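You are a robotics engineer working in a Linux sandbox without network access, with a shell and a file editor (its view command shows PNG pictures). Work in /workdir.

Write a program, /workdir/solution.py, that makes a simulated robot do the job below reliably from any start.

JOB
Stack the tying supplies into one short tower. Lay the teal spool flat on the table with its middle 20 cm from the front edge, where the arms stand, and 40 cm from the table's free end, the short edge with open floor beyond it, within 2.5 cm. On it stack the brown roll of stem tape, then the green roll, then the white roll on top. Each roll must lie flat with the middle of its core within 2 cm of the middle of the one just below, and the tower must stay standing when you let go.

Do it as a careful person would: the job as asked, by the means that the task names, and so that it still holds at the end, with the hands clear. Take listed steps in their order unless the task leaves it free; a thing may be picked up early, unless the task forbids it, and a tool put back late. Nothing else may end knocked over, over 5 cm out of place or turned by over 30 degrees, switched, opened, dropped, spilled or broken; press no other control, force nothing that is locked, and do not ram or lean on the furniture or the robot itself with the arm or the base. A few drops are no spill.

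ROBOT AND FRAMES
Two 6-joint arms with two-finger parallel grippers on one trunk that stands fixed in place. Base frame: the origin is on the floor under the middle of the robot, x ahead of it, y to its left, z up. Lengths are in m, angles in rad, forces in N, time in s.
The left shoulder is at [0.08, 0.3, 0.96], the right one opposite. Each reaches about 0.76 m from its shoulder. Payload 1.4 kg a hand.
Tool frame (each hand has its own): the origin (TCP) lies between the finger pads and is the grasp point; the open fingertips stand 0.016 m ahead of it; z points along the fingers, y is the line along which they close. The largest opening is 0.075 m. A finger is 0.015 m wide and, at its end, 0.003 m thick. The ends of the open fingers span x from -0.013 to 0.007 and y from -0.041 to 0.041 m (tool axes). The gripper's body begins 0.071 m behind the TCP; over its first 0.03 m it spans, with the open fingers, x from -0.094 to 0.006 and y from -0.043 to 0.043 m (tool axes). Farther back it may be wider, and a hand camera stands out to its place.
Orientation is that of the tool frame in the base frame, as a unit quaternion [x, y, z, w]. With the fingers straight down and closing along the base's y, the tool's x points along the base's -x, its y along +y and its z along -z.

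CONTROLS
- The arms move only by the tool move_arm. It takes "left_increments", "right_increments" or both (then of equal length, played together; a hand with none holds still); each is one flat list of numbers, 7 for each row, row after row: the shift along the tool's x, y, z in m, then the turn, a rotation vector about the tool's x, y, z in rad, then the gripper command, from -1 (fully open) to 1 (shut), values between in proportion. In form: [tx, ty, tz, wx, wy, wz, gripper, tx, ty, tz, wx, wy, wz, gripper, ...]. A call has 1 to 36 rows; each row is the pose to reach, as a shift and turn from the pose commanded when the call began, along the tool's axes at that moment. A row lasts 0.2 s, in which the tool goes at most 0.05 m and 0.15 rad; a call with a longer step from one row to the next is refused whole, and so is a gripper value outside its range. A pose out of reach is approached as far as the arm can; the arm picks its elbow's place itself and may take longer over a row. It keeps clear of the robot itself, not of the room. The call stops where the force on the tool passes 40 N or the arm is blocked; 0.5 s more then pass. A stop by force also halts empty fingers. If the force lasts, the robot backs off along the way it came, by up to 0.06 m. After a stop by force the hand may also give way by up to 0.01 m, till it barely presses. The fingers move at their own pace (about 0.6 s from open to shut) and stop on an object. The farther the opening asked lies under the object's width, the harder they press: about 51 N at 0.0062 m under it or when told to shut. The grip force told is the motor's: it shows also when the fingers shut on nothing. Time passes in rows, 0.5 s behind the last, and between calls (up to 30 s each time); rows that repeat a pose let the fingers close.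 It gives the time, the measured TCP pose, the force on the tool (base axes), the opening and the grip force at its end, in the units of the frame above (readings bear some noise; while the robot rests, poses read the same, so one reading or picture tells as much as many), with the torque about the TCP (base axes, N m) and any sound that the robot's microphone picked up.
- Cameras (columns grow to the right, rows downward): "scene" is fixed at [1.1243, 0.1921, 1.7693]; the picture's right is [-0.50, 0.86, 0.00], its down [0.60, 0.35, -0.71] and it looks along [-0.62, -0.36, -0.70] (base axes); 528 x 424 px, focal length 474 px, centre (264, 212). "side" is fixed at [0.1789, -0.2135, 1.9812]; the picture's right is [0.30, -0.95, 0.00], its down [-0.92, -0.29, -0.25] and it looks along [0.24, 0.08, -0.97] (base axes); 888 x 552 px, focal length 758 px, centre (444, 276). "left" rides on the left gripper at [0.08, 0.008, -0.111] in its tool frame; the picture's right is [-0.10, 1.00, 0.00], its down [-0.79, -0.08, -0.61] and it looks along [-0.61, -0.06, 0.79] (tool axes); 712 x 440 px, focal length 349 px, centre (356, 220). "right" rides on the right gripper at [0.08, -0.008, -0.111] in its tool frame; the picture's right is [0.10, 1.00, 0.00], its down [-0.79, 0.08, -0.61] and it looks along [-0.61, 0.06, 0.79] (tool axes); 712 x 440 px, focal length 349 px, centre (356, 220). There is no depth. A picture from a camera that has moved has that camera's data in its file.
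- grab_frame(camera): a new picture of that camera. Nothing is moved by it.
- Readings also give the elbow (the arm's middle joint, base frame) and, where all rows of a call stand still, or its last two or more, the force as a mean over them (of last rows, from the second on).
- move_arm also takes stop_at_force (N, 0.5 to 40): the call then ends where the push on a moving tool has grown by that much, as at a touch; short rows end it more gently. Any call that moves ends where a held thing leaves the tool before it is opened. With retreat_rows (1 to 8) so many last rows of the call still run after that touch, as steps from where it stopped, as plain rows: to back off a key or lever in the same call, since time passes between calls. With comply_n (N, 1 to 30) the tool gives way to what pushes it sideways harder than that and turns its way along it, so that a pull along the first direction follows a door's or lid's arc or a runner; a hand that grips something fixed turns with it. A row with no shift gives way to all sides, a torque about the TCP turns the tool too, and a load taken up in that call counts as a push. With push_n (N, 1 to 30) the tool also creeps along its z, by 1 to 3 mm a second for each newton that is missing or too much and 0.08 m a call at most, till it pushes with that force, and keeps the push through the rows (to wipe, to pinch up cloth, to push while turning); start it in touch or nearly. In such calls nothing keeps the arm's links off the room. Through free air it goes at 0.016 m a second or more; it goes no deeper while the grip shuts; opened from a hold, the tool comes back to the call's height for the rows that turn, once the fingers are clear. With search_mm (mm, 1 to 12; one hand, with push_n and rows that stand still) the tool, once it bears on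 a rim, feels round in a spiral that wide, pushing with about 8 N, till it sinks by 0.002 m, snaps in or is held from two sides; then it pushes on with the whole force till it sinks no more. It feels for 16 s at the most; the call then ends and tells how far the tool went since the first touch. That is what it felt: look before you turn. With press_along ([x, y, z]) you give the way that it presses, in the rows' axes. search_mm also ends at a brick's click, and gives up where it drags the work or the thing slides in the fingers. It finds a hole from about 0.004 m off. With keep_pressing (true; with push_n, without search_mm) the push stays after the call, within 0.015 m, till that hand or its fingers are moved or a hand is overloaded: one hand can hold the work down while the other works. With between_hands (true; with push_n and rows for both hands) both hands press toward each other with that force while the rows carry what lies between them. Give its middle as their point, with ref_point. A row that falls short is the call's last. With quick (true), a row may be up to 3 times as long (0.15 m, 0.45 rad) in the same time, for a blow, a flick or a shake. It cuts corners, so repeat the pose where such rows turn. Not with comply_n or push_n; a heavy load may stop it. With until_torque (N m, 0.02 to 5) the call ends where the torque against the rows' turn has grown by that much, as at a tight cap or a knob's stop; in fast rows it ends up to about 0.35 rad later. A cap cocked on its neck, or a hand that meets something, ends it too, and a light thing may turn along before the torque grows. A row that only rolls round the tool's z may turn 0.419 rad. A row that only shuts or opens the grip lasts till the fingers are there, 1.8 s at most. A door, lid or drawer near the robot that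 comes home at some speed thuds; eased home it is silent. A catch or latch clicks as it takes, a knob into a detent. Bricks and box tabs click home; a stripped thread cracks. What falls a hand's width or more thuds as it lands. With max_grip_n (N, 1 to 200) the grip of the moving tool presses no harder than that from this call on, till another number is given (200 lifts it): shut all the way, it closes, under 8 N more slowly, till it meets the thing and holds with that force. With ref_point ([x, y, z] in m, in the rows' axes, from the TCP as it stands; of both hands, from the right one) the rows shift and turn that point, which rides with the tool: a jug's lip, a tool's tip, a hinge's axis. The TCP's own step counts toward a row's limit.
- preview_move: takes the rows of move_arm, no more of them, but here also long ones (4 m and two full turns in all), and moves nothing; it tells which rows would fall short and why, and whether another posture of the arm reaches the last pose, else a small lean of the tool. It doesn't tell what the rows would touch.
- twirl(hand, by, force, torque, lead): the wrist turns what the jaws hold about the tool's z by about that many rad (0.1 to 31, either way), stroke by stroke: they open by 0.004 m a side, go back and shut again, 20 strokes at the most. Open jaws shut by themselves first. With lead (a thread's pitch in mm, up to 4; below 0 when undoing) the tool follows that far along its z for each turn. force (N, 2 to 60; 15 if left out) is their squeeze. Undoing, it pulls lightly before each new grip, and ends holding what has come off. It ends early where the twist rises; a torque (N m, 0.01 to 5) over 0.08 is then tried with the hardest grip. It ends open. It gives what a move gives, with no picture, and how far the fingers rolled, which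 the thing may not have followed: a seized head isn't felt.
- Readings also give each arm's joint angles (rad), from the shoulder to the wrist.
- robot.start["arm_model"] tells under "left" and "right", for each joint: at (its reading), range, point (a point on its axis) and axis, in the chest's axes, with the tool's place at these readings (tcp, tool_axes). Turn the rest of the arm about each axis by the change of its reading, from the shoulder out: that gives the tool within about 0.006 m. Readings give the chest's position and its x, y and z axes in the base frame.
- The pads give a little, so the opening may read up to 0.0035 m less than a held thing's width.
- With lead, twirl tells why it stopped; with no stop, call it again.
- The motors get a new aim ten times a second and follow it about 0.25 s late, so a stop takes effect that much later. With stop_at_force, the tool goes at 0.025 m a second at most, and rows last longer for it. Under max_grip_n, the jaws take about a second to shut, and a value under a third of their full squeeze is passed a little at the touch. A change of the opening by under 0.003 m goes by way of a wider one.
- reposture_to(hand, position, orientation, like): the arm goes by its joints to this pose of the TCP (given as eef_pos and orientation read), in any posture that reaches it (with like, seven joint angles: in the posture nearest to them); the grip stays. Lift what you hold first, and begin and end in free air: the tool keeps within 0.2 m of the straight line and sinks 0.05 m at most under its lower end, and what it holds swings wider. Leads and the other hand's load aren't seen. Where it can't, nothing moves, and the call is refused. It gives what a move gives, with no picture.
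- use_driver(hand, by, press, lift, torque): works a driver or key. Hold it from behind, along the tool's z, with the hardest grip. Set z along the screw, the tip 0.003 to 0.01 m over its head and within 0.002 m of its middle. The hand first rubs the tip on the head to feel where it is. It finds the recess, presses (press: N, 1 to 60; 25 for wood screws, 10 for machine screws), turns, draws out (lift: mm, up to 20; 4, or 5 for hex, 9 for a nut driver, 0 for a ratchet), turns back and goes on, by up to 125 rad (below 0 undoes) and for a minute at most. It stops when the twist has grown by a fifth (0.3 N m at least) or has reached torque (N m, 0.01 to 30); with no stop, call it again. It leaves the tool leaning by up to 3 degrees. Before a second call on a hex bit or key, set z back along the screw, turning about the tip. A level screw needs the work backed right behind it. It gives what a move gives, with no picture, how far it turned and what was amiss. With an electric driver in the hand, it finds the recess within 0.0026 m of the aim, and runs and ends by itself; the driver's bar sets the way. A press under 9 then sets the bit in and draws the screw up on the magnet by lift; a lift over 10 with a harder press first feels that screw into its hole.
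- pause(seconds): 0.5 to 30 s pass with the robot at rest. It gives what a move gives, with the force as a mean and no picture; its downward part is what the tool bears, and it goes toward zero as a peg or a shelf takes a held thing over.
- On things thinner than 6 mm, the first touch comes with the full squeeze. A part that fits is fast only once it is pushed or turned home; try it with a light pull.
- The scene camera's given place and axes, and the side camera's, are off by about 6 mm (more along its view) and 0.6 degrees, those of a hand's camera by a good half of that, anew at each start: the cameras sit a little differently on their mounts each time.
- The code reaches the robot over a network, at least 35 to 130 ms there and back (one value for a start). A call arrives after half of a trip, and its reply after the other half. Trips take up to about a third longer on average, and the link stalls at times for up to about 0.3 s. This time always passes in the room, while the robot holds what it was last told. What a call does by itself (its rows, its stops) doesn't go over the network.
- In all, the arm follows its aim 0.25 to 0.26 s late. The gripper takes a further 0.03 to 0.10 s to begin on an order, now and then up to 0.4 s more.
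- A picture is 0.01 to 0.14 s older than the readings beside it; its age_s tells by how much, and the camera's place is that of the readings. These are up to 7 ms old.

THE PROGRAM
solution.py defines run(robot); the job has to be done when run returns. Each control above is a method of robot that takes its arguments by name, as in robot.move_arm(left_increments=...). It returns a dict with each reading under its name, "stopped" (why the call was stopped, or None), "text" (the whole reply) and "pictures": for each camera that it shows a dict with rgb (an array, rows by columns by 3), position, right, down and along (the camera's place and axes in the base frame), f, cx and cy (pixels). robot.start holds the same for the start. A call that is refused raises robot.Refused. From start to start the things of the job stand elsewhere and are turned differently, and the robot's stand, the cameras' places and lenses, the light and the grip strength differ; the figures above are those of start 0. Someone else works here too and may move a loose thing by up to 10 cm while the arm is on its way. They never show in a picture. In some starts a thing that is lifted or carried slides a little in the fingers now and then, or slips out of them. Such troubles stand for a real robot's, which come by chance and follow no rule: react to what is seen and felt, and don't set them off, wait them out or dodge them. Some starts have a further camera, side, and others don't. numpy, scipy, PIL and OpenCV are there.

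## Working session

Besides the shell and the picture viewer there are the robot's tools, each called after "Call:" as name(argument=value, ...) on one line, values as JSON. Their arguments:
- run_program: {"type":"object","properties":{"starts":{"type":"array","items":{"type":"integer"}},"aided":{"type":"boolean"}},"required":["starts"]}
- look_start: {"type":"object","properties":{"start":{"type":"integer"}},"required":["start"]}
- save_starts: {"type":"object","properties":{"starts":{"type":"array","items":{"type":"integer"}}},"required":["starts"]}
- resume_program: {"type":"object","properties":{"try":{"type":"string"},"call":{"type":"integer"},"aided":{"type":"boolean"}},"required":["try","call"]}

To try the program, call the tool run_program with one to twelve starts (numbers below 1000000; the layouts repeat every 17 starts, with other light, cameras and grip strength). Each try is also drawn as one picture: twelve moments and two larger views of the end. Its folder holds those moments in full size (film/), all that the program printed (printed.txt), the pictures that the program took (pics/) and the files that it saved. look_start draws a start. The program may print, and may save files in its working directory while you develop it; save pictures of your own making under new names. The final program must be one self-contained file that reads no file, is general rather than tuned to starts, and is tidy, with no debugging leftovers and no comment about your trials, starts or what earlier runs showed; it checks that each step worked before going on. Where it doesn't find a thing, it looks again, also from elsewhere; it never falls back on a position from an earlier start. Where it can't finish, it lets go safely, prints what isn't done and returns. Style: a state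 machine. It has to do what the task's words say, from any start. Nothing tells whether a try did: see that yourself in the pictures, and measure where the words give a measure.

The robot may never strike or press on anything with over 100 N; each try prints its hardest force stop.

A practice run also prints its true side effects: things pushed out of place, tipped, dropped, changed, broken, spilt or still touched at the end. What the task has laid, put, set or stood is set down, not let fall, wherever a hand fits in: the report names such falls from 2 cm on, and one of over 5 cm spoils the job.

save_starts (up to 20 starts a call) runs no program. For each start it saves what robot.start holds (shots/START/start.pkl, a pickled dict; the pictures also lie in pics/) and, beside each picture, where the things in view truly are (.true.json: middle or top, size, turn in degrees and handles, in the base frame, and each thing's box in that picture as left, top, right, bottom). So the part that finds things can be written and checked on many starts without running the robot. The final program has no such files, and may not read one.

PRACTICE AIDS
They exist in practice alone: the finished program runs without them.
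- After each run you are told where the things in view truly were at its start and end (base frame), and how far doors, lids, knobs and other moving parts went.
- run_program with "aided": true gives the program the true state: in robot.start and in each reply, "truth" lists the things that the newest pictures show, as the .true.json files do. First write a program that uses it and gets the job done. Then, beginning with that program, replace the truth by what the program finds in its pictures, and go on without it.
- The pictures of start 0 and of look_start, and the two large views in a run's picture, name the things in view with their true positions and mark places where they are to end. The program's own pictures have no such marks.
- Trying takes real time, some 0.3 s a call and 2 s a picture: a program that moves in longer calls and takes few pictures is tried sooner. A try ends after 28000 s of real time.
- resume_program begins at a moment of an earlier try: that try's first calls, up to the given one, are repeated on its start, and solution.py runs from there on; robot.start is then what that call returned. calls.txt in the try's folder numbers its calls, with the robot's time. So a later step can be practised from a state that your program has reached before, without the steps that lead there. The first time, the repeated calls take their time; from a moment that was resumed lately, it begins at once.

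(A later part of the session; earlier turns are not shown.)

```bash
cd /workdir; python3 - <<'E'
import pickle, numpy as np
from PIL import Image
def crop(i,c,box,k):
    s=pickle.load(open(f'shots/{i}/start.pkl','rb'))
    im=Image.fromarray(s['pictures'][c]['rgb']).crop(box)
    return im.resize((im.width*k,im.height*k),Image.LANCZOS)
W=Image.new('RGB',(1500,900))
W.paste(crop(0,'side',(0,120,200,340),3),(0,0))
W.paste(crop(0,'side',(240,160,510,320),3),(620,0))
W.paste(crop(11,'scene',(40,0,180,125),3),(620,490))
W.paste(crop(8,'scene',(150,0,290,125),3),(1060,490))
W.save('/tmp/a.png')
E
```

```text
(no output)
```

View /tmp/a.png

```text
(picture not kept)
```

```bash
mkdir -p /workdir/dev; cd /workdir; cat > dev/kin.py <<'E'
import numpy as np, pickle
from scipy.spatial.transform import Rotation as Rot
class Chain:
    def __init__(s, m, chest):
        keep=[i for i,a in enumerate(m['axis']) if np.linalg.norm(a)>0.5]
        s.keep=keep
        s.at=np.array(m['at'])[keep]; s.rng=np.array(m['range'])[keep]
        s.pt=np.array(m['point'])[keep]+chest; ax=np.array(m['axis'])[keep]; s.ax=ax/np.linalg.norm(ax,axis=1)[:,None]
        s.tcp=np.array(m['tcp'])+chest; s.R=Rot.from_matrix(np.array(m['tool_axes']).T).as_matrix()
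    def fk(s,q):
        R=np.eye(3); t=np.zeros(3); P=[];A=[]
        for i in range(6):
            P.append(R@s.pt[i]+t); A.append(R@s.ax[i])
            Ri=Rot.from_rotvec(s.ax[i]*(q[i]-s.at[i])).as_matrix()
            t=t+R@(s.pt[i]-Ri@s.pt[i]); R=R@Ri
        return R@s.tcp+t, R@s.R, np.array(P), np.array(A)
    def ik(s,p,R,q=None):
        q=s.at.copy() if q is None else q.copy()
        lo=s.rng[:,0].copy(); lo[2]=0.26
        for it in range(80):
            p0,R0,P,A=s.fk(q)
            e=np.r_[p-p0,0.3*Rot.from_matrix(R@R0.T).as_rotvec()]
            if np.linalg.norm(e)<1e-4: break
            J=np.vstack([np.cross(A,p0-P).T,0.3*A.T])
            dq=J.T@np.linalg.solve(J@J.T+1e-4*np.eye(6),e)
            dq*=min(1,0.4/np.abs(dq).max())
            q=np.clip(q+dq,lo,s.rng[:,1])
        return q,np.linalg.norm(e)
def ori(yaw,tilt):
    return Rot.from_euler('z',yaw).as_matrix()@Rot.from_euler('y',-tilt).as_matrix()@np.diag([-1.,1,-1])
if __name__=='__main__':
    s=pickle.load(open('shots/0/start.pkl','rb'))
    c=Chain(s['arm_model']['left'],np.array(s['chest position']))
    print(ori(0,0.5).round(2))
    for z in (0.912,0.96,1.0):
      print('z',z)
      for tilt in (0,15,25,30,35,40,45,50,55,60):
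        out=[]
        for yaw in (0,20,40,60,90):
            R=ori(np.radians(yaw),np.radians(tilt)); q=None; ok=[]
            for r in np.arange(0.2,0.8,0.005):
                q,e=c.ik(np.array([0.06+r,0.3,z]),R,q)
                if e<5e-4: ok.append(r)
            out.append(f'{min(ok):.3f}-{max(ok):.3f}' if ok else '-')
        print(tilt,out,'cam h',round(-0.08*np.sin(np.radians(tilt))+0.111*np.cos(np.radians(tilt)),3))
E
python3 dev/kin.py
```

```text
[[-0.88  0.    0.48]
 [ 0.    1.    0.  ]
 [-0.48  0.   -0.88]]
z 0.912
0 ['0.200-0.445', '0.200-0.445', '0.200-0.455', '0.200-0.465', '0.200-0.485'] cam h 0.111
15 ['0.200-0.515', '0.200-0.515', '0.200-0.510', '0.200-0.505', '0.200-0.485'] cam h 0.087
25 ['0.200-0.560', '0.200-0.555', '0.200-0.545', '0.200-0.525', '0.200-0.480'] cam h 0.067
30 ['0.200-0.585', '0.200-0.580', '0.200-0.560', '0.200-0.535', '0.200-0.475'] cam h 0.056
35 ['0.200-0.605', '0.200-0.600', '0.200-0.580', '0.200-0.550', '0.200-0.470'] cam h 0.045
40 ['0.200-0.630', '0.200-0.620', '0.200-0.595', '0.200-0.560', '0.200-0.465'] cam h 0.034
45 ['0.200-0.650', '0.200-0.640', '0.200-0.615', '0.200-0.570', '0.230-0.450'] cam h 0.022
50 ['0.200-0.670', '0.200-0.660', '0.200-0.630', '0.200-0.580', '0.290-0.435'] cam h 0.01
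55 ['0.200-0.690', '0.200-0.680', '0.200-0.650', '0.200-0.590', '0.365-0.410'] cam h -0.002
60 ['0.200-0.710', '0.200-0.695', '0.200-0.665', '0.200-0.605', '-'] cam h -0.014
z 0.96
0 ['0.200-0.405', '0.200-0.410', '0.200-0.415', '0.200-0.425', '0.200-0.445'] cam h 0.111
15 ['0.200-0.495', '0.200-0.490', '0.200-0.485', '0.200-0.475', '0.200-0.445'] cam h 0.087
25 ['0.200-0.540', '0.200-0.535', '0.200-0.520', '0.200-0.500', '0.200-0.435'] cam h 0.067
30 ['0.200-0.560', '0.200-0.555', '0.200-0.540', '0.200-0.515', '0.200-0.430'] cam h 0.056
35 ['0.200-0.585', '0.200-0.580', '0.200-0.560', '0.200-0.525', '0.200-0.420'] cam h 0.045
40 ['0.200-0.610', '0.200-0.600', '0.200-0.575', '0.200-0.535', '0.200-0.405'] cam h 0.034
45 ['0.200-0.630', '0.200-0.625', '0.200-0.595', '0.200-0.550', '0.230-0.385'] cam h 0.022
50 ['0.200-0.655', '0.200-0.645', '0.200-0.615', '0.200-0.560', '0.290-0.345'] cam h 0.01
55 ['0.200-0.675', '0.200-0.665', '0.200-0.630', '0.200-0.575', '-'] cam h -0.002
60 ['0.200-0.695', '0.200-0.685', '0.200-0.650', '0.200-0.585', '-'] cam h -0.014
z 1.0
0 ['0.200-0.355', '0.200-0.355', '0.200-0.360', '0.200-0.375', '0.200-0.395'] cam h 0.111
15 ['0.200-0.465', '0.200-0.460', '0.200-0.455', '0.200-0.435', '0.200-0.385'] cam h 0.087
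25 ['0.200-0.515', '0.200-0.510', '0.200-0.500', '0.200-0.470', '0.200-0.370'] cam h 0.067
30 ['0.200-0.540', '0.200-0.535', '0.200-0.515', '0.200-0.485', '0.205-0.355'] cam h 0.056
35 ['0.200-0.565', '0.200-0.555', '0.200-0.535', '0.200-0.500', '0.245-0.330'] cam h 0.045
40 ['0.200-0.590', '0.200-0.580', '0.200-0.555', '0.200-0.515', '-'] cam h 0.034
45 ['0.200-0.615', '0.200-0.605', '0.200-0.575', '0.200-0.530', '-'] cam h 0.022
50 ['0.200-0.635', '0.200-0.625', '0.200-0.595', '0.200-0.540', '-'] cam h 0.01
55 ['0.200-0.660', '0.200-0.650', '0.200-0.615', '0.200-0.555', '-'] cam h -0.002
60 ['0.200-0.680', '0.200-0.670', '0.200-0.635', '0.200-0.565', '-'] cam h -0.014
```

```bash
cd /workdir; cat > dev/exlib.py <<'E'
import numpy as np, pickle, time
from scipy.spatial.transform import Rotation as Rot
def ori(yaw,tilt):
    return Rot.from_euler('z',yaw).as_matrix()@Rot.from_euler('y',-tilt).as_matrix()@np.diag([-1.,1,-1])
class A:
    def __init__(s,robot,side):
        s.r=robot; s.side=side; s.last=robot.start; s.cp=s.p.copy(); s.cR=s.R.copy(); s.g=-1
        s.j1=np.array([0.06,0.3 if side=='left' else -0.3])
    @property
    def p(s): return np.array(s.last[s.side+'_eef_pos'])
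    @property
    def R(s): return Rot.from_quat(s.last[s.side+'_orientation']).as_matrix()
    def az(s,p): d=np.array(p[:2])-s.j1; return np.arctan2(d[1],d[0])
    def cmd(s,p,R=None,g=None,step=0.03,hold=0,tag='',**kw):
        R=s.cR if R is None else R
        if g is not None: s.g=g
        d=s.cR.T@(np.array(p)-s.cp); w=Rot.from_matrix(s.cR.T@R).as_rotvec()
        n=int(max(1,np.ceil(np.linalg.norm(d)/step),np.ceil(np.linalg.norm(w)/0.12)))
        rows=[]
        for k in list(range(1,n+1))+[n]*hold: rows+=[*(d*k/n),*(w*k/n),s.g]
        s.last=s.r.move_arm(**{s.side+'_increments':[float(x) for x in rows]},**kw)
        s.cp=np.array(p,float); s.cR=R
        L=s.last
        print(tag,'t',L['time_s'],'cmd',s.cp.round(4),'err mm',((s.p-s.cp)*1e3).round(1),'deg',np.degrees(Rot.from_matrix(s.R@s.cR.T).as_rotvec()).round(1),'F',L[s.side+'_contact_force'],'op',L[s.side+'_opening'],L[s.side+'_gripper_force'],L['stopped'])
        return L
E
cat dev/exlib.py > solution.py; cat >> solution.py <<'E'
def run(robot):
    T=robot.start['truth']
    print(type(T), T if len(str(T))<300 else str(T)[:300])
    things=T['things'] if isinstance(T,dict) else T
    sp=np.array([t for t in things if t['name']=='trim spool'][0]['centre'])
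    rolls=[np.array(t['centre']) for t in things if t['name']=='stem tape']
    a=A(robot,'left'); log=[]
    def snap(c='left'):
        r=robot.grab_frame(camera=c); log.append(r); return r
    L=a.cmd(a.cp+[-0.01,0,0.11])
    print(L['text']); print(list(L.keys()), list(L['pictures']))
    yaw=a.az(sp); R=ori(yaw,np.radians(35))
    a.cmd([sp[0],sp[1],1.02],R); r=snap(); print(r['text'])
    a.cmd([sp[0],sp[1],0.975],R); snap()
    a.cmd([sp[0],sp[1],0.975],R,hold=3)
    u=np.array([np.cos(yaw),np.sin(yaw),0]); v=np.array([-np.sin(yaw),np.cos(yaw),0]); z=np.array([0,0,1.])
    for name,d in (('u',u),('v',v),('z',z)):
        for k in (1,1,1,-1,-1,-1,-1,-1,-1,1,1,1):
            a.cmd(a.cp+d*k*0.003,tag=name)
    a.cmd([sp[0],sp[1],0.95],R); snap(); snap('side'); snap('scene')
    for p in rolls:
        a.cmd([a.cp[0],a.cp[1],0.98])
        R=ori(a.az(p),np.radians(40))
        a.cmd([p[0],p[1],0.98],R); snap()
        a.cmd([p[0],p[1],0.945],R); snap()
    a.cmd([a.cp[0],a.cp[1],0.98],g=1,hold=4); snap()
    pickle.dump(log,open('log.pkl','wb'))
E
```

```text
(no output)
```

Call:
run_program(starts=[0], aided=true)

```text
start 0: the program ran to its end; ended at 48 s after 63 calls; force stops 0; side effects: none; picture: runs/002_start0/film.png
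truly, at the start (base frame, m): trim spool middle [0.467, 0.115, 0.91], turned -16.0 degrees; bouquet table top [0.63, -0.1, 0.9], turned -90.0 degrees; stem tape middle [0.417, -0.154, 0.906], turned 16.0 degrees; stem tape middle [0.408, -0.019, 0.906], turned 93.0 degrees; stem tape middle [0.513, -0.162, 0.906], turned 95.0 degrees; aspidistra leaf middle [0.449, -0.395, 0.909], turned -85.0 degrees; leaf shine spray middle [0.652, -0.28, 1.012], turned 110.0 degrees; leaf shine spray trigger middle [0.662, -0.309, 1.08], turned to -0.0 degrees (shut 0.0, open 20.0)
truly, at the end (base frame, m): trim spool middle [0.467, 0.115, 0.91], turned -16.0 degrees; bouquet table top [0.63, -0.1, 0.9], turned -90.0 degrees; stem tape middle [0.417, -0.154, 0.906], turned 16.0 degrees; stem tape middle [0.491, -0.058, 0.906], turned 94.0 degrees; stem tape middle [0.513, -0.162, 0.906], turned 95.0 degrees; aspidistra leaf middle [0.449, -0.395, 0.909], turned -85.0 degrees; leaf shine spray middle [0.652, -0.28, 1.012], turned 110.0 degrees; leaf shine spray trigger middle [0.662, -0.309, 1.08], turned to -0.0 degrees (shut 0.0, open 20.0); new ribbon spool middle [0.772, -0.19, 0.92], turned -90.0 degrees; tape dispenser middle [0.85, 0.0, 0.936], turned -75.0 degrees
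truly, parts that move: leaf shine spray trigger turns from 0 (shut) to 20 (open) degrees: -0 at the start, -0 to -0 on the way, -0 at the end
.3 -0.2] deg [-0.  -0.2  0.2] F [-3.0, 1.1, -1.8] op 0.075 0.1 None
z t 26.4 cmd [0.467 0.115 0.984] err mm [-1.2  0.  -0.4] deg [-0.  -0.2  0.2] F [-3.2, 0.2, -1.5] op 0.075 0.1 None
z t 27.2 cmd [0.467 0.115 0.981] err mm [-1.1  0.1  2.5] deg [-0.  -0.2  0.2] F [-1.7, -0.6, -0.5] op 0.075 0.2 None
z t 27.9 cmd [0.467 0.115 0.978] err mm [-0.2 -0.1  5.3] deg [-0.1 -0.3  0.4] F [0.0, -1.5, 2.5] op 0.075 0.1 None
z t 28.7 cmd [0.467 0.115 0.975] err mm [-1.2  0.2  3.9] deg [-0.1 -0.3  0.2] F [2.5, -1.5, 3.1] op 0.075 0.1 None
z t 29.4 cmd [0.467 0.115 0.972] err mm [-0.8  0.1  4.8] deg [-0.1 -0.4  0.4] F [-1.1, -0.4, 1.8] op 0.075 0.0 None
z t 30.2 cmd [0.467 0.115 0.969] err mm [-1.   0.   4.9] deg [-0.1 -0.4  0.4] F [-0.5, -0.9, 2.3] op 0.075 0.0 None
z t 30.9 cmd [0.467 0.115 0.966] err mm [-1.   0.   5.3] deg [-0.1 -0.4  0.4] F [0.4, 0.5, 1.9] op 0.075 0.0 None
z t 31.6 cmd [0.467 0.115 0.969] err mm [-1.1  0.4  2.2] deg [-0.1 -0.4  0.4] F [-4.1, 1.1, -1.2] op 0.075 0.1 None
z t 32.4 cmd [0.467 0.115 0.972] err mm [-1.3  0.4  0.6] deg [ 0.1 -0.3  0.3] F [-3.1, 2.1, -1.7] op 0.075 0.0 None
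z t 33.1 cmd [0.467 0.115 0.975] err mm [-1.5  0.4 -0.1] deg [ 0.1 -0.3  0.3] F [-4.1, 0.8, -1.8] op 0.075 0.0 None
 t 33.9 cmd [0.467 0.115 0.95 ] err mm [0.7 1.1 6.1] deg [-0.  -0.6  0.4] F [-0.7, -0.5, 2.4] op 0.075 0.0 None
 t 35.0 cmd [0.467 0.115 0.98 ] err mm [ 0.5  1.6 -0.6] deg [ 0.2 -0.   0.4] F [-3.0, -0.5, -2.5] op 0.075 0.1 None
 t 37.6 cmd [ 0.417 -0.154  0.98 ] err mm [3.9 1.9 4.1] deg [-0.3 -0.1  0.5] F [-8.6, 9.0, -4.2] op 0.075 0.1 None
 t 38.5 cmd [ 0.417 -0.154  0.945] err mm [4.6 0.1 0.5] deg [0.1 0.2 0.5] F [5.1, -5.7, 2.7] op 0.075 0.0 None
 t 39.6 cmd [ 0.417 -0.154  0.98 ] err mm [4.  0.8 3.1] deg [-0.4 -0.3  0.5] F [-1.5, 3.0, -0.3] op 0.075 0.1 None
 t 41.1 cmd [ 0.408 -0.019  0.98 ] err mm [-2.2 -3.4 -1.6] deg [ 0.4  0.5 -0.2] F [6.1, -6.7, 2.0] op 0.075 0.0 None
 t 42.1 cmd [ 0.408 -0.019  0.945] err mm [-1.8 -2.3  5.2] deg [-0.2 -0.4 -0.1] F [1.3, -1.3, 1.2] op 0.075 0.0 None
 t 43.1 cmd [ 0.408 -0.019  0.98 ] err mm [ -1.1   0.7 -10.1] deg [0.6 0.7 0.2] F [-0.2, 0.0, -2.1] op 0.075 0.0 None
 t 44.6 cmd [ 0.513 -0.162  0.98 ] err mm [-27.1  40.2  -3.7] deg [0.7 0.6 1.2] F [1.8, -1.8, 0.5] op 0.075 0.1 None
 t 45.7 cmd [ 0.513 -0.162  0.945] err mm [-26.   37.3   3.4] deg [-0.6 -0.7  1.2] F [-7.2, 8.1, -2.3] op 0.075 0.0 None
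 t 47.5 cmd [ 0.513 -0.162  0.98 ] err mm [-28.3  40.8  -1.8] deg [0.5 0.4 1.2] F [2.9, -4.0, 1.0] op 0.0 39.0 None
```

```bash
cd /workdir/runs/002_start0; ls . pics | tr '\n' ' '; cut -c1-170 printed.txt | head -90; head -5 calls.txt | cut -c1-200
```

```text
.: calls.txt film film.png log.pkl pics printed.txt solution.py  pics: 000_left.json 000_left.png 000_right.json 000_right.png 000_scene.json 000_scene.png 000_side.json 000_side.png 003_left.json 003_left.png 005_left.json 005_left.png 050_left.json 050_left.png 051_side.json 051_side.png 052_scene.json 052_scene.png 055_left.json 055_left.png 057_left.json 057_left.png 061_left.json 061_left.png 063_left.json 063_left.png 067_left.json 067_left.png 069_left.json 069_left.png 071_left.json 071_left.png <class 'list'> [{'name': 'trim spool', 'centre': [0.467, 0.115, 0.91], 'size': [0.104, 0.104, 0.019], 'yaw': -16.0, 'tilt': 0, 'foot_top_z': [0.9, 0.919]}, {'name': 'bouq
 t 1.5 cmd [0.2959 0.2989 0.9973] err mm [-1.4  0.3 -5.1] deg [ 0.   0.7 -0. ] F [-2.6, -0.3, -4.1] op 0.075 0.0 None
time_s: 1.5
left_eef_pos: [0.2945, 0.2992, 0.9922]
left_orientation: [0.003, 1.0, -0.003, -0.005]
left_contact_force: [-2.6, -0.3, -4.1]
left_moment: [0.0, -0.06, 0.03]
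left_opening: 0.075
left_gripper_force: 0.0
left_joint angles: [0.0, 0.033, 0.0, 1.745, 1.374, 1.564, -0.005]
left_elbow: [0.0911, 0.2994, 1.2229]
right_eef_pos: [0.3037, -0.2997, 0.8841]
right_orientation: [-0.004, 1.0, -0.003, -0.004]
right_contact_force: [0.2, 0.7, -0.5]
right_moment: [0.02, 0.04, 0.0]
right_opening: 0.0749
right_gripper_force: 0.1
right_joint angles: [0.005, 0.141, 0.0, 2.066, 0.942, 1.576, -0.003]
right_elbow: [0.1148, -0.3001, 1.2185]
left joints allow a turn about the tool's z of: [2.094, -2.094]
chest position: [0.0001, 0.0, 0.9602]
chest axes: [[1.0, 0.0, 0.0], [0.0, 1.0, 0.0], [0.0, 0.0, 1.0]]
['stopped', 'text', 'time_s', 'left_eef_pos', 'left_orientation', 'left_contact_force', 'left_moment', 'left_opening', 'left_gripper_force', 'left_joint angles', 'left_el
 t 3.8 cmd [0.467 0.115 1.02 ] err mm [-3.8  1.7 -2.1] deg [-0.3  0.4  0.3] F [-6.2, 4.1, -3.9] op 0.075 0.0 None
taken
 t 4.8 cmd [0.467 0.115 0.975] err mm [ 0.3 -1.1  4.3] deg [-0.5 -0.3  0.2] F [3.7, -1.9, 2.3] op 0.075 0.0 None
 t 6.2 cmd [0.467 0.115 0.975] err mm [ 0.3 -0.9  4. ] deg [-0.5 -0.2  0.2] F [0.4, 0.4, 2.2] op 0.075 0.1 None
u t 7.0 cmd [0.4697 0.1138 0.975 ] err mm [-2.3 -0.1  0.2] deg [-0.3  0.2  0.2] F [-3.0, 1.5, -0.7] op 0.075 0.0 None
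u t 7.7 cmd [0.4725 0.1125 0.975 ] err mm [-2.  -0.4 -0.2] deg [-0.3  0.2  0.2] F [-3.4, 2.8, -2.9] op 0.075 0.0 None
u t 8.5 cmd [0.4752 0.1113 0.975 ] err mm [-0.9 -0.6  0.9] deg [-0.4 -0.   0.2] F [-7.6, 3.1, -3.2] op 0.075 0.2 None
u t 9.2 cmd [0.4725 0.1125 0.975 ] err mm [ 1.7 -1.8  1.1] deg [-0.4 -0.2  0.2] F [1.3, 0.1, -1.3] op 0.075 0.2 None
u t 10.0 cmd [0.4697 0.1138 0.975 ] err mm [ 2.  -1.9 -2.5] deg [-0.1  0.4  0.2] F [3.5, -2.3, 1.2] op 0.075 0.2 None
u t 10.7 cmd [0.467 0.115 0.975] err mm [ 1.3 -1.5 -3.5] deg [-0.1  0.6  0.2] F [7.5, -1.8, 2.1] op 0.075 0.0 None
u t 11.5 cmd [0.4643 0.1162 0.975 ] err mm [-0.4 -0.5 -4.7] deg [0.1 0.9 0.2] F [4.0, -1.4, 1.2] op 0.075 0.2 None
u t 12.2 cmd [0.4615 0.1175 0.975 ] err mm [-1.1 -0.3 -4.4] deg [0.  0.9 0.1] F [0.5, 0.2, -0.3] op 0.075 0.0 None
u t 13.0 cmd [0.4588 0.1187 0.975 ] err mm [ 0.3 -0.7 -2.6] deg [-0.1  0.7  0.2] F [3.9, -0.8, 1.1] op 0.075 0.0 None
u t 13.7 cmd [0.4615 0.1175 0.975 ] err mm [-2.2  0.3 -2.7] deg [-0.1  0.7  0.2] F [-1.3, 0.1, -2.0] op 0.075 0.0 None
u t 14.4 cmd [0.4643 0.1162 0.975 ] err mm [-4.1  0.8 -1.3] deg [-0.1  0.5  0.2] F [-5.2, 3.2, -0.9] op 0.075 0.1 None
u t 15.2 cmd [0.467 0.115 0.975] err mm [-2.7  0.9  0.5] deg [-0.3  0.2  0.2] F [-5.1, 1.8, -2.7] op 0.075 0.0 None
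v t 15.9 cmd [0.4682 0.1177 0.975 ] err mm [-3.6  0.1  0.5] deg [-0.2  0.   0. ] F [-1.5, -0.1, 1.2] op 0.075 0.1 None
v t 16.7 cmd [0.4695 0.1205 0.975 ] err mm [-3.2  0.2  0.3] deg [ 0.  -0.   0.2] F [-3.0, 0.3, -0.3] op 0.075 0.1 None
v t 17.4 cmd [0.4707 0.1232 0.975 ] err mm [-2.   0.5  1.4] deg [ 0.1 -0.1  0.3] F [-4.2, 0.4, -1.9] op 0.075 0.1 None
v t 18.2 cmd [0.4695 0.1205 0.975 ] err mm [-1.6  1.5  1.4] deg [ 0.2 -0.2  0.2] F [-0.4, 0.2, 0.2] op 0.075 0.1 None
v t 18.9 cmd [0.4682 0.1177 0.975 ] err mm [-0.8  3.   1.4] deg [ 0.2 -0.2  0.1] F [-2.4, 2.2, -1.3] op 0.075 0.0 None
v t 19.7 cmd [0.467 0.115 0.975] err mm [-1.1  2.5  1.3] deg [-0.  -0.1 -0.1] F [-1.8, 0.7, -0.8] op 0.075 0.0 None
v t 20.4 cmd [0.4658 0.1123 0.975 ] err mm [-0.8  2.9  1.5] deg [-0.1 -0.3 -0.1] F [-2.0, 1.2, -0.7] op 0.075 0.1 None
v t 21.2 cmd [0.4645 0.1095 0.975 ] err mm [-1.   2.2  1.5] deg [-0.1 -0.1 -0.2] F [-2.0, 1.7, -0.3] op 0.075 0.1 None
v t 21.9 cmd [0.4633 0.1068 0.975 ] err mm [-1.4  1.7  1. ] deg [-0.1  0.  -0.2] F [-4.7, 2.6, -2.0] op 0.075 0.1 None
v t 22.7 cmd [0.4645 0.1095 0.975 ] err mm [-2.   0.3  1.2] deg [-0.2 -0.1 -0. ] F [-2.0, 1.2, -1.1] op 0.075 0.0 None
v t 23.4 cmd [0.4658 0.1123 0.975 ] err mm [-2.6 -1.2  0.9] deg [-0.1 -0.1  0.1] F [-0.6, 0.4, -0.2] op 0.075 0.1 None
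v t 24.2 cmd [0.467 0.115 0.975] err mm [-1.7  0.4  1.2] deg [ 0.1 -0.1  0.3] F [-2.8, 0.2, -1.2] op 0.075 0.1 None
z t 24.9 cmd [0.467 0.115 0.978] err mm [-1.7  0.1  0. ] deg [-0.  -0.2  0.2] F [-3.4, 1.2, -2.3] op 0.075 0.1 None
z t 25.7 cmd [0.467 0.115 0.981] err mm [-1.4  0.3 -0.2] deg [-0.  -0.2  0.2] F [-3.0, 1.1, -1.8] op 0.075 0.1 None
z t 26.4 cmd [0.467 0.115 0.984] err mm [-1.2  0.  -0.4] deg [-0.  -0.2  0.2] F [-3.2, 0.2, -1.5] op 0.075 0.1 None
z t 27.2 cmd [0.467 0.115 0.981] err mm [-1.1  0.1  2.5] deg [-0.  -0.2  0.2] F [-1.7, -0.6, -0.5] op 0.075 0.2 None
z t 27.9 cmd [0.467 0.115 0.978] err mm [-0.2 -0.1  5.3] deg [-0.1 -0.3  0.4] F [0.0, -1.5, 2.5] op 0.075 0.1 None
z t 28.7 cmd [0.467 0.115 0.975] err mm [-1.2  0.2  3.9] deg [-0.1 -0.3  0.2] F [2.5, -1.5, 3.1] op 0.075 0.1 None
z t 29.4 cmd [0.467 0.115 0.972] err mm [-0.8  0.1  4.8] deg [-0.1 -0.4  0.4] F [-1.1, -0.4, 1.8] op 0.075 0.0 None
z t 30.2 cmd [0.467 0.115 0.969] err mm [-1.   0.   4.9] deg [-0.1 -0.4  0.4] F [-0.5, -0.9, 2.3] op 0.075 0.0 None
z t 30.9 cmd [0.467 0.115 0.966] err mm [-1.   0.   5.3] deg [-0.1 -0.4  0.4] F [0.4, 0.5, 1.9] op 0.075 0.0 None
z t 31.6 cmd [0.467 0.115 0.969] err mm [-1.1  0.4  2.2] deg [-0.1 -0.4  0.4] F [-4.1, 1.1, -1.2] op 0.075 0.1 None
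z t 32.4 cmd [0.467 0.115 0.972] err mm [-1.3  0.4  0.6] deg [ 0.1 -0.3  0.3] F [-3.1, 2.1, -1.7] op 0.075 0.0 None
z t 33.1 cmd [0.467 0.115 0.975] err mm [-1.5  0.4 -0.1] deg [ 0.1 -0.3  0.3] F [-4.1, 0.8, -1.8] op 0.075 0.0 None
 t 33.9 cmd [0.467 0.115 0.95 ] err mm [0.7 1.1 6.1] deg [-0.  -0.6  0.4] F [-0.7, -0.5, 2.4] op 0.075 0.0 None
 t 35.0 cmd [0.467 0.115 0.98 ] err mm [ 0.5  1.6 -0.6] deg [ 0.2 -0.   0.4] F [-3.0, -0.5, -2.5] op 0.075 0.1 None
 t 37.6 cmd [ 0.417 -0.154  0.98 ] err mm [3.9 1.9 4.1] deg [-0.3 -0.1  0.5] F [-8.6, 9.0, -4.2] op 0.075 0.1 None
 t 38.5 cmd [ 0.417 -0.154  0.945] err mm [4.6 0.1 0.5] deg [0.1 0.2 0.5] F [5.1, -5.7, 2.7] op 0.075 0.0 None
 t 39.6 cmd [ 0.417 -0.154  0.98 ] err mm [4.  0.8 3.1] deg [-0.4 -0.3  0.5] F [-1.5, 3.0, -0.3] op 0.075 0.1 None
 t 41.1 cmd [ 0.408 -0.019  0.98 ] err mm [-2.2 -3.4 -1.6] deg [ 0.4  0.5 -0.2] F [6.1, -6.7, 2.0] op 0.075 0.0 None
 t 42.1 cmd [ 0.408 -0.019  0.945] err mm [-1.8 -2.3  5.2] deg [-0.2 -0.4 -0.1] F [1.3, -1.3, 1.2] op 0.075 0.0 None
 t 43.1 cmd [ 0.408 -0.019  0.98 ] err mm [ -1.1   0.7 -10.1] deg [0.6 0.7 0.2] F [-0.2, 0.0, -2.1] op 0.075 0.0 None
 t 44.6 cmd [ 0.513 -0.162  0.98 ] err mm [-27.1  40.2  -3.7] deg [0.7 0.6 1.2] F [1.8, -1.8, 0.5] op 0.075 0.1 None
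 t 45.7 cmd [ 0.513 -0.162  0.945] err mm [-26.   37.3   3.4] deg [-0.6 -0.7  1.2] F [-7.2, 8.1, -2.3] op 0.075 0.0 None
 t 47.5 cmd [ 0.513 -0.162  0.98 ] err mm [-28.3  40.8  -1.8] deg [0.5 0.4 1.2] F [2.9, -4.0, 1.0] op 0.0 39.0 None
1 1.5 s move_arm
2 3.8 s move_arm
3 3.9 s grab_frame
4 4.8 s move_arm
5 4.9 s grab_frame
```

```bash
cd /workdir; cat > dev/mont.py <<'E'
import sys
from PIL import Image, ImageDraw
def mont(files,out,cols=3,w=640):
    ims=[Image.open(f).convert('RGB') for f in files]
    ims=[i.resize((w,int(i.height*w/i.width)),Image.LANCZOS) for i in ims]
    h=max(i.height for i in ims); rows=(len(ims)+cols-1)//cols
    W=Image.new('RGB',(cols*w,rows*h))
    for k,(i,f) in enumerate(zip(ims,files)):
        ImageDraw.Draw(i).text((4,4),'/'.join(f.split('/')[-3::2]),fill=(255,255,0)); W.paste(i,(k%cols*w,k//cols*h))
    W.save(out)
if __name__=='__main__': mont(sys.argv[4:],sys.argv[1],int(sys.argv[2]),int(sys.argv[3]))
E
cd runs/002_start0/pics; python3 /workdir/dev/mont.py /tmp/a.png 3 640 003_left.png 005_left.png 050_left.png 055_left.png 057_left.png 061_left.png 067_left.png 071_left.png 051_side.png
```

```text
(no output)
```

View /tmp/a.png

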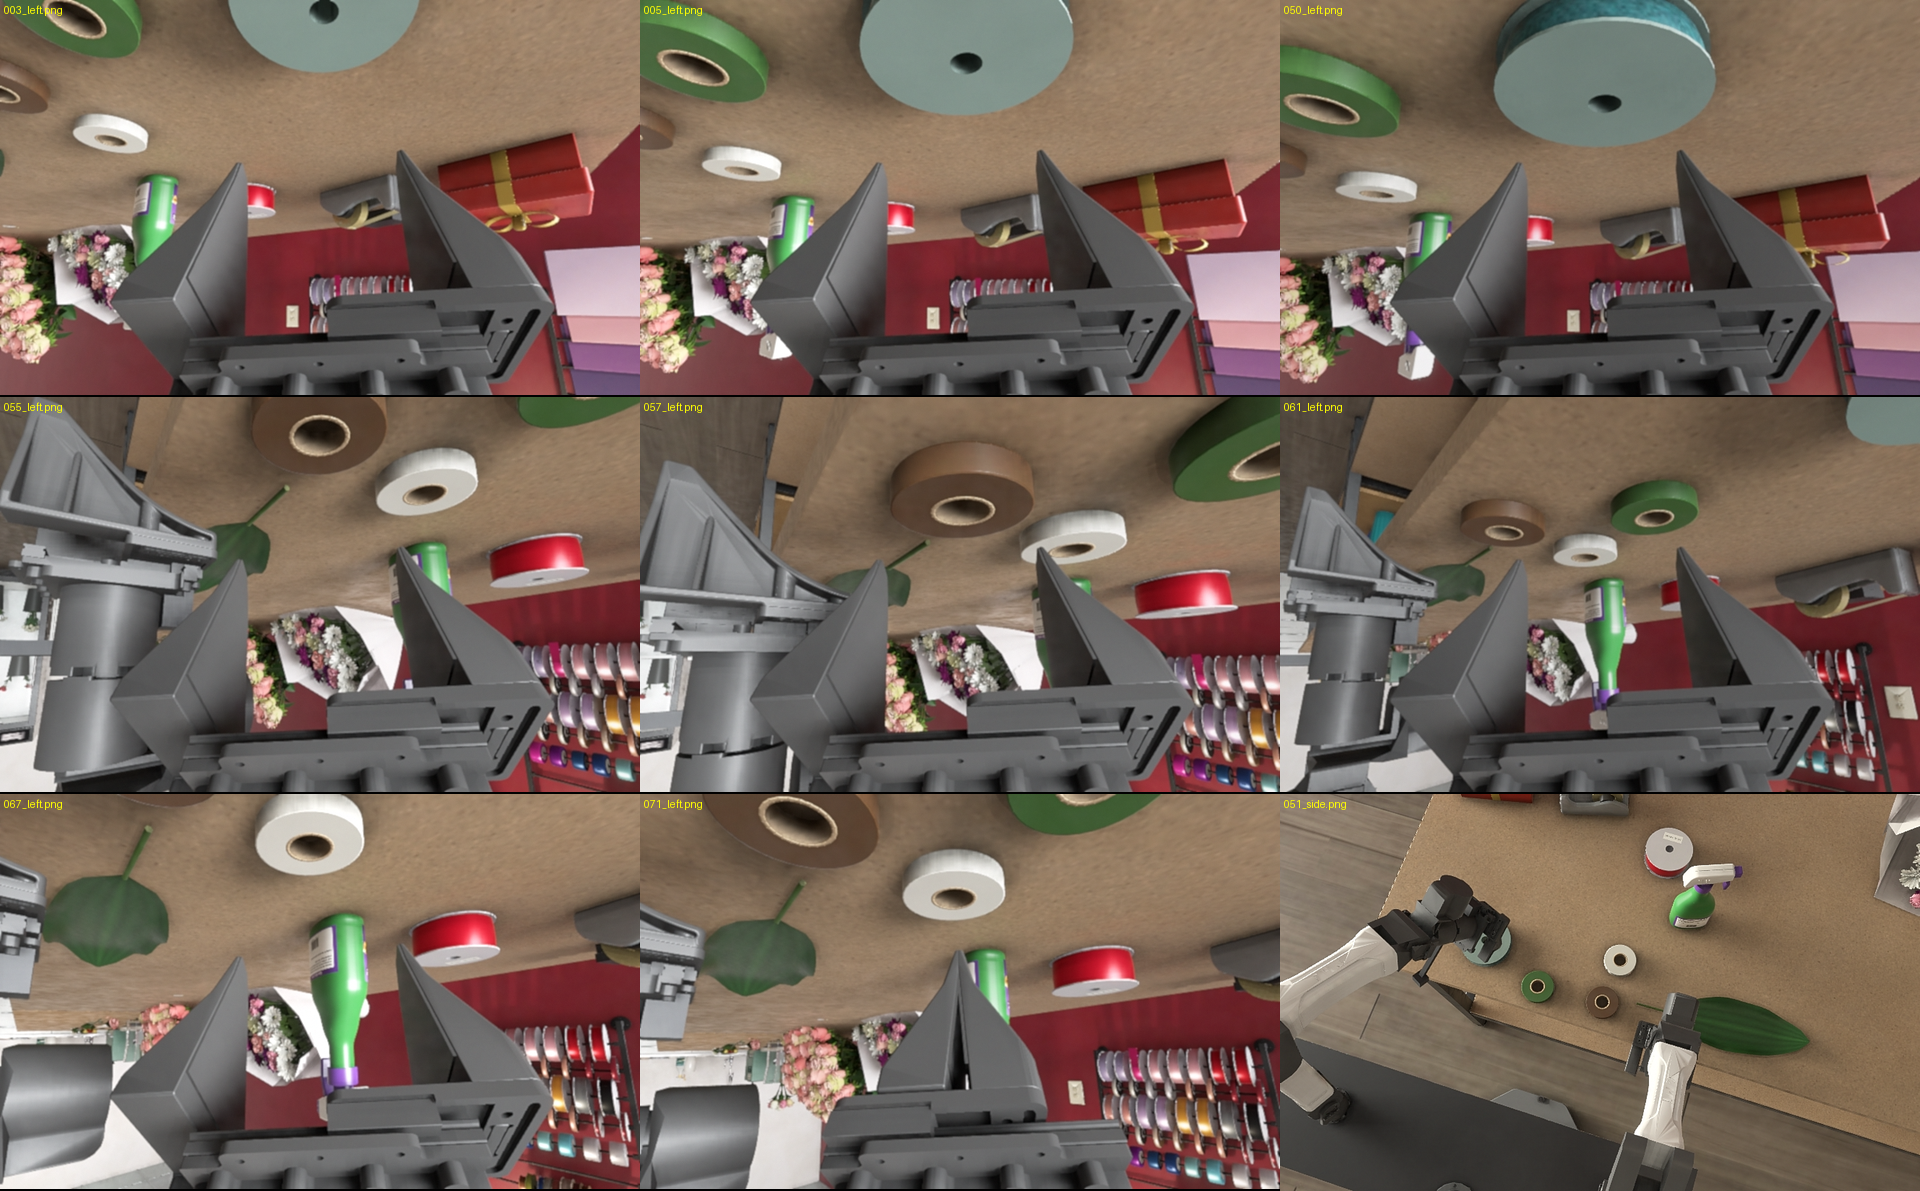

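```bash
cd /workdir; python3 - <<'E'
import pickle, numpy as np
for i in range(17):
    s=pickle.load(open(f'shots/{i}/start.pkl','rb'))
    p=s['pictures']['side']; print(i,p['position'].round(2),p['along'].round(2),end=' | ' if i%2==0 else '\n')
E
python3 dev/mont.py /tmp/a.png 4 480 $(for i in 1 2 3 4 5 6 7 8 9 10 11 12 13 14 15 16; do echo shots/$i/pics/000_side.png; done)
```

```text
0 [ 0.18 -0.21  1.98] [ 0.24  0.08 -0.97] | 1 [ 0.39 -0.14  2.03] [ 0.06 -0.   -1.  ]
2 [0.18 0.09 1.98] [ 0.28 -0.15 -0.95] | 3 [0.72 0.22 1.97] [-0.2  -0.26 -0.94]
4 [0.14 0.08 1.97] [ 0.32 -0.08 -0.94] | 5 [ 0.56 -0.19  2.04] [-0.01  0.1  -0.99]
6 [0.25 0.04 1.98] [ 0.29 -0.06 -0.96] | 7 [ 0.55 -0.27  2.02] [-0.06  0.12 -0.99]
8 [0.2  0.02 1.98] [ 0.28 -0.05 -0.96] | 9 [ 0.12 -0.19  1.96] [ 0.29  0.07 -0.95]
10 [0.39 0.23 2.  ] [-0.01 -0.27 -0.96] | 11 [0.36 0.11 2.03] [ 0.02 -0.2  -0.98]
12 [ 0.16 -0.03  1.97] [ 0.29 -0.   -0.96] | 13 [0.17 0.12 1.96] [ 0.31 -0.1  -0.94]
14 [ 0.52 -0.37  1.99] [-0.1   0.23 -0.97] | 15 [ 0.27 -0.25  2.  ] [ 0.19  0.1  -0.98]
16 [ 0.21 -0.33  1.97] [ 0.27  0.21 -0.94] | 
```

View /tmp/a.png

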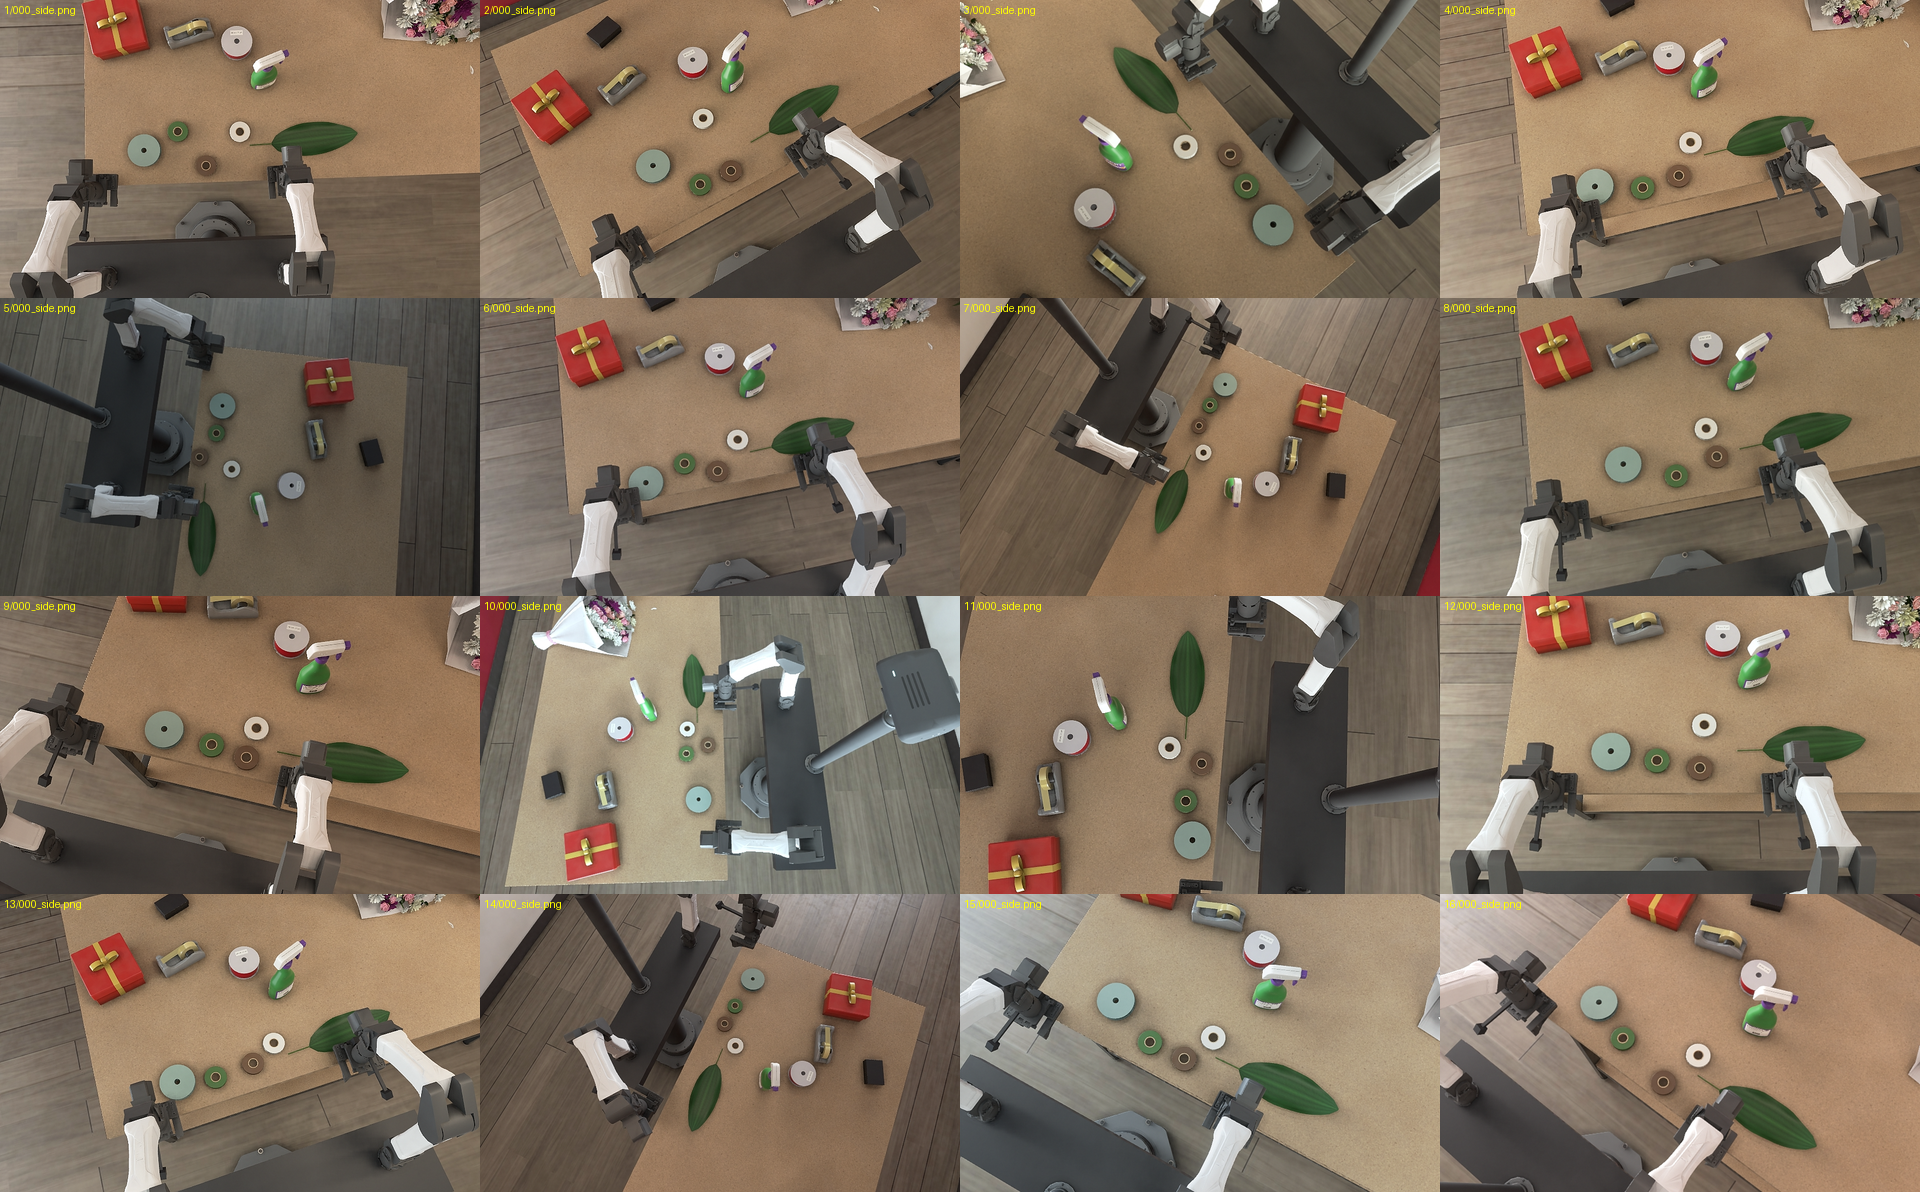

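```bash
cd /workdir; cat dev/exlib.py > solution.py; cat >> solution.py <<'E'
import builtins
def run(robot):
    global print
    print=lambda *a,**k:None
    log=[]; st={'T':robot.start['truth']}
    arms={s:A(robot,s) for s in ('left','right')}
    def snap(c,tag=''):
        r=robot.grab_frame(camera=c); p=dict(r['pictures'][c]); p['cam']=c; p['tag']=tag; p['truth']=r['truth']
        if c in arms: p['tcp']=arms[c].p; p['R']=arms[c].R; p['opening']=arms[c].last[c+'_opening']
        log.append(p); return r['truth']
    def park(a):
        sg=1 if a.side=='left' else -1
        az=sg*np.radians(40)
        a.cmd([*(a.j1+0.27*np.array([np.cos(az),np.sin(az)])),1.03],ori(az,np.radians(30)),step=0.045)
    for a in arms.values():
        a.cmd([a.cp[0]-0.01,a.cp[1],max(0.99,a.cp[2])]); park(a)
    snap('side','park'); T=snap('scene','park')
    items=[t for t in T if t['name'] in('trim spool','stem tape')]
    rng=np.random.default_rng(int(abs(robot.start['left_eef_pos'][0]*1e4+robot.start['right_eef_pos'][1]*1e6)))
    for side,sel in (('left',[0,2,1]),('right',[3,1,2])):
        a=arms[side]
        for k in sel:
            if k>=len(items): continue
            p=np.array(items[k]['centre']); r=np.linalg.norm(p[:2]-a.j1)
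            if r>0.62: continue
            tilt=max(rng.uniform(22,44),(r-0.43)/0.0043)
            yaw=a.az(p); u=np.array([np.cos(yaw),np.sin(yaw),0]); R=ori(yaw,np.radians(min(tilt,45)))
            a.cmd(p*[1,1,0]-0.04*u+[0,0,0.975],R,step=0.045); snap(side,'hover%d'%k)
            if rng.random()<0.6:
                a.cmd(p*[1,1,0]-0.025*u+[0,0,0.95],R); snap(side,'low%d'%k)
                a.cmd(p*[1,1,0]-0.04*u+[0,0,0.975],R)
        park(a)
    snap('scene','end')
    pickle.dump(log,open('log.pkl','wb'))
E
```

```text
(no output)
```

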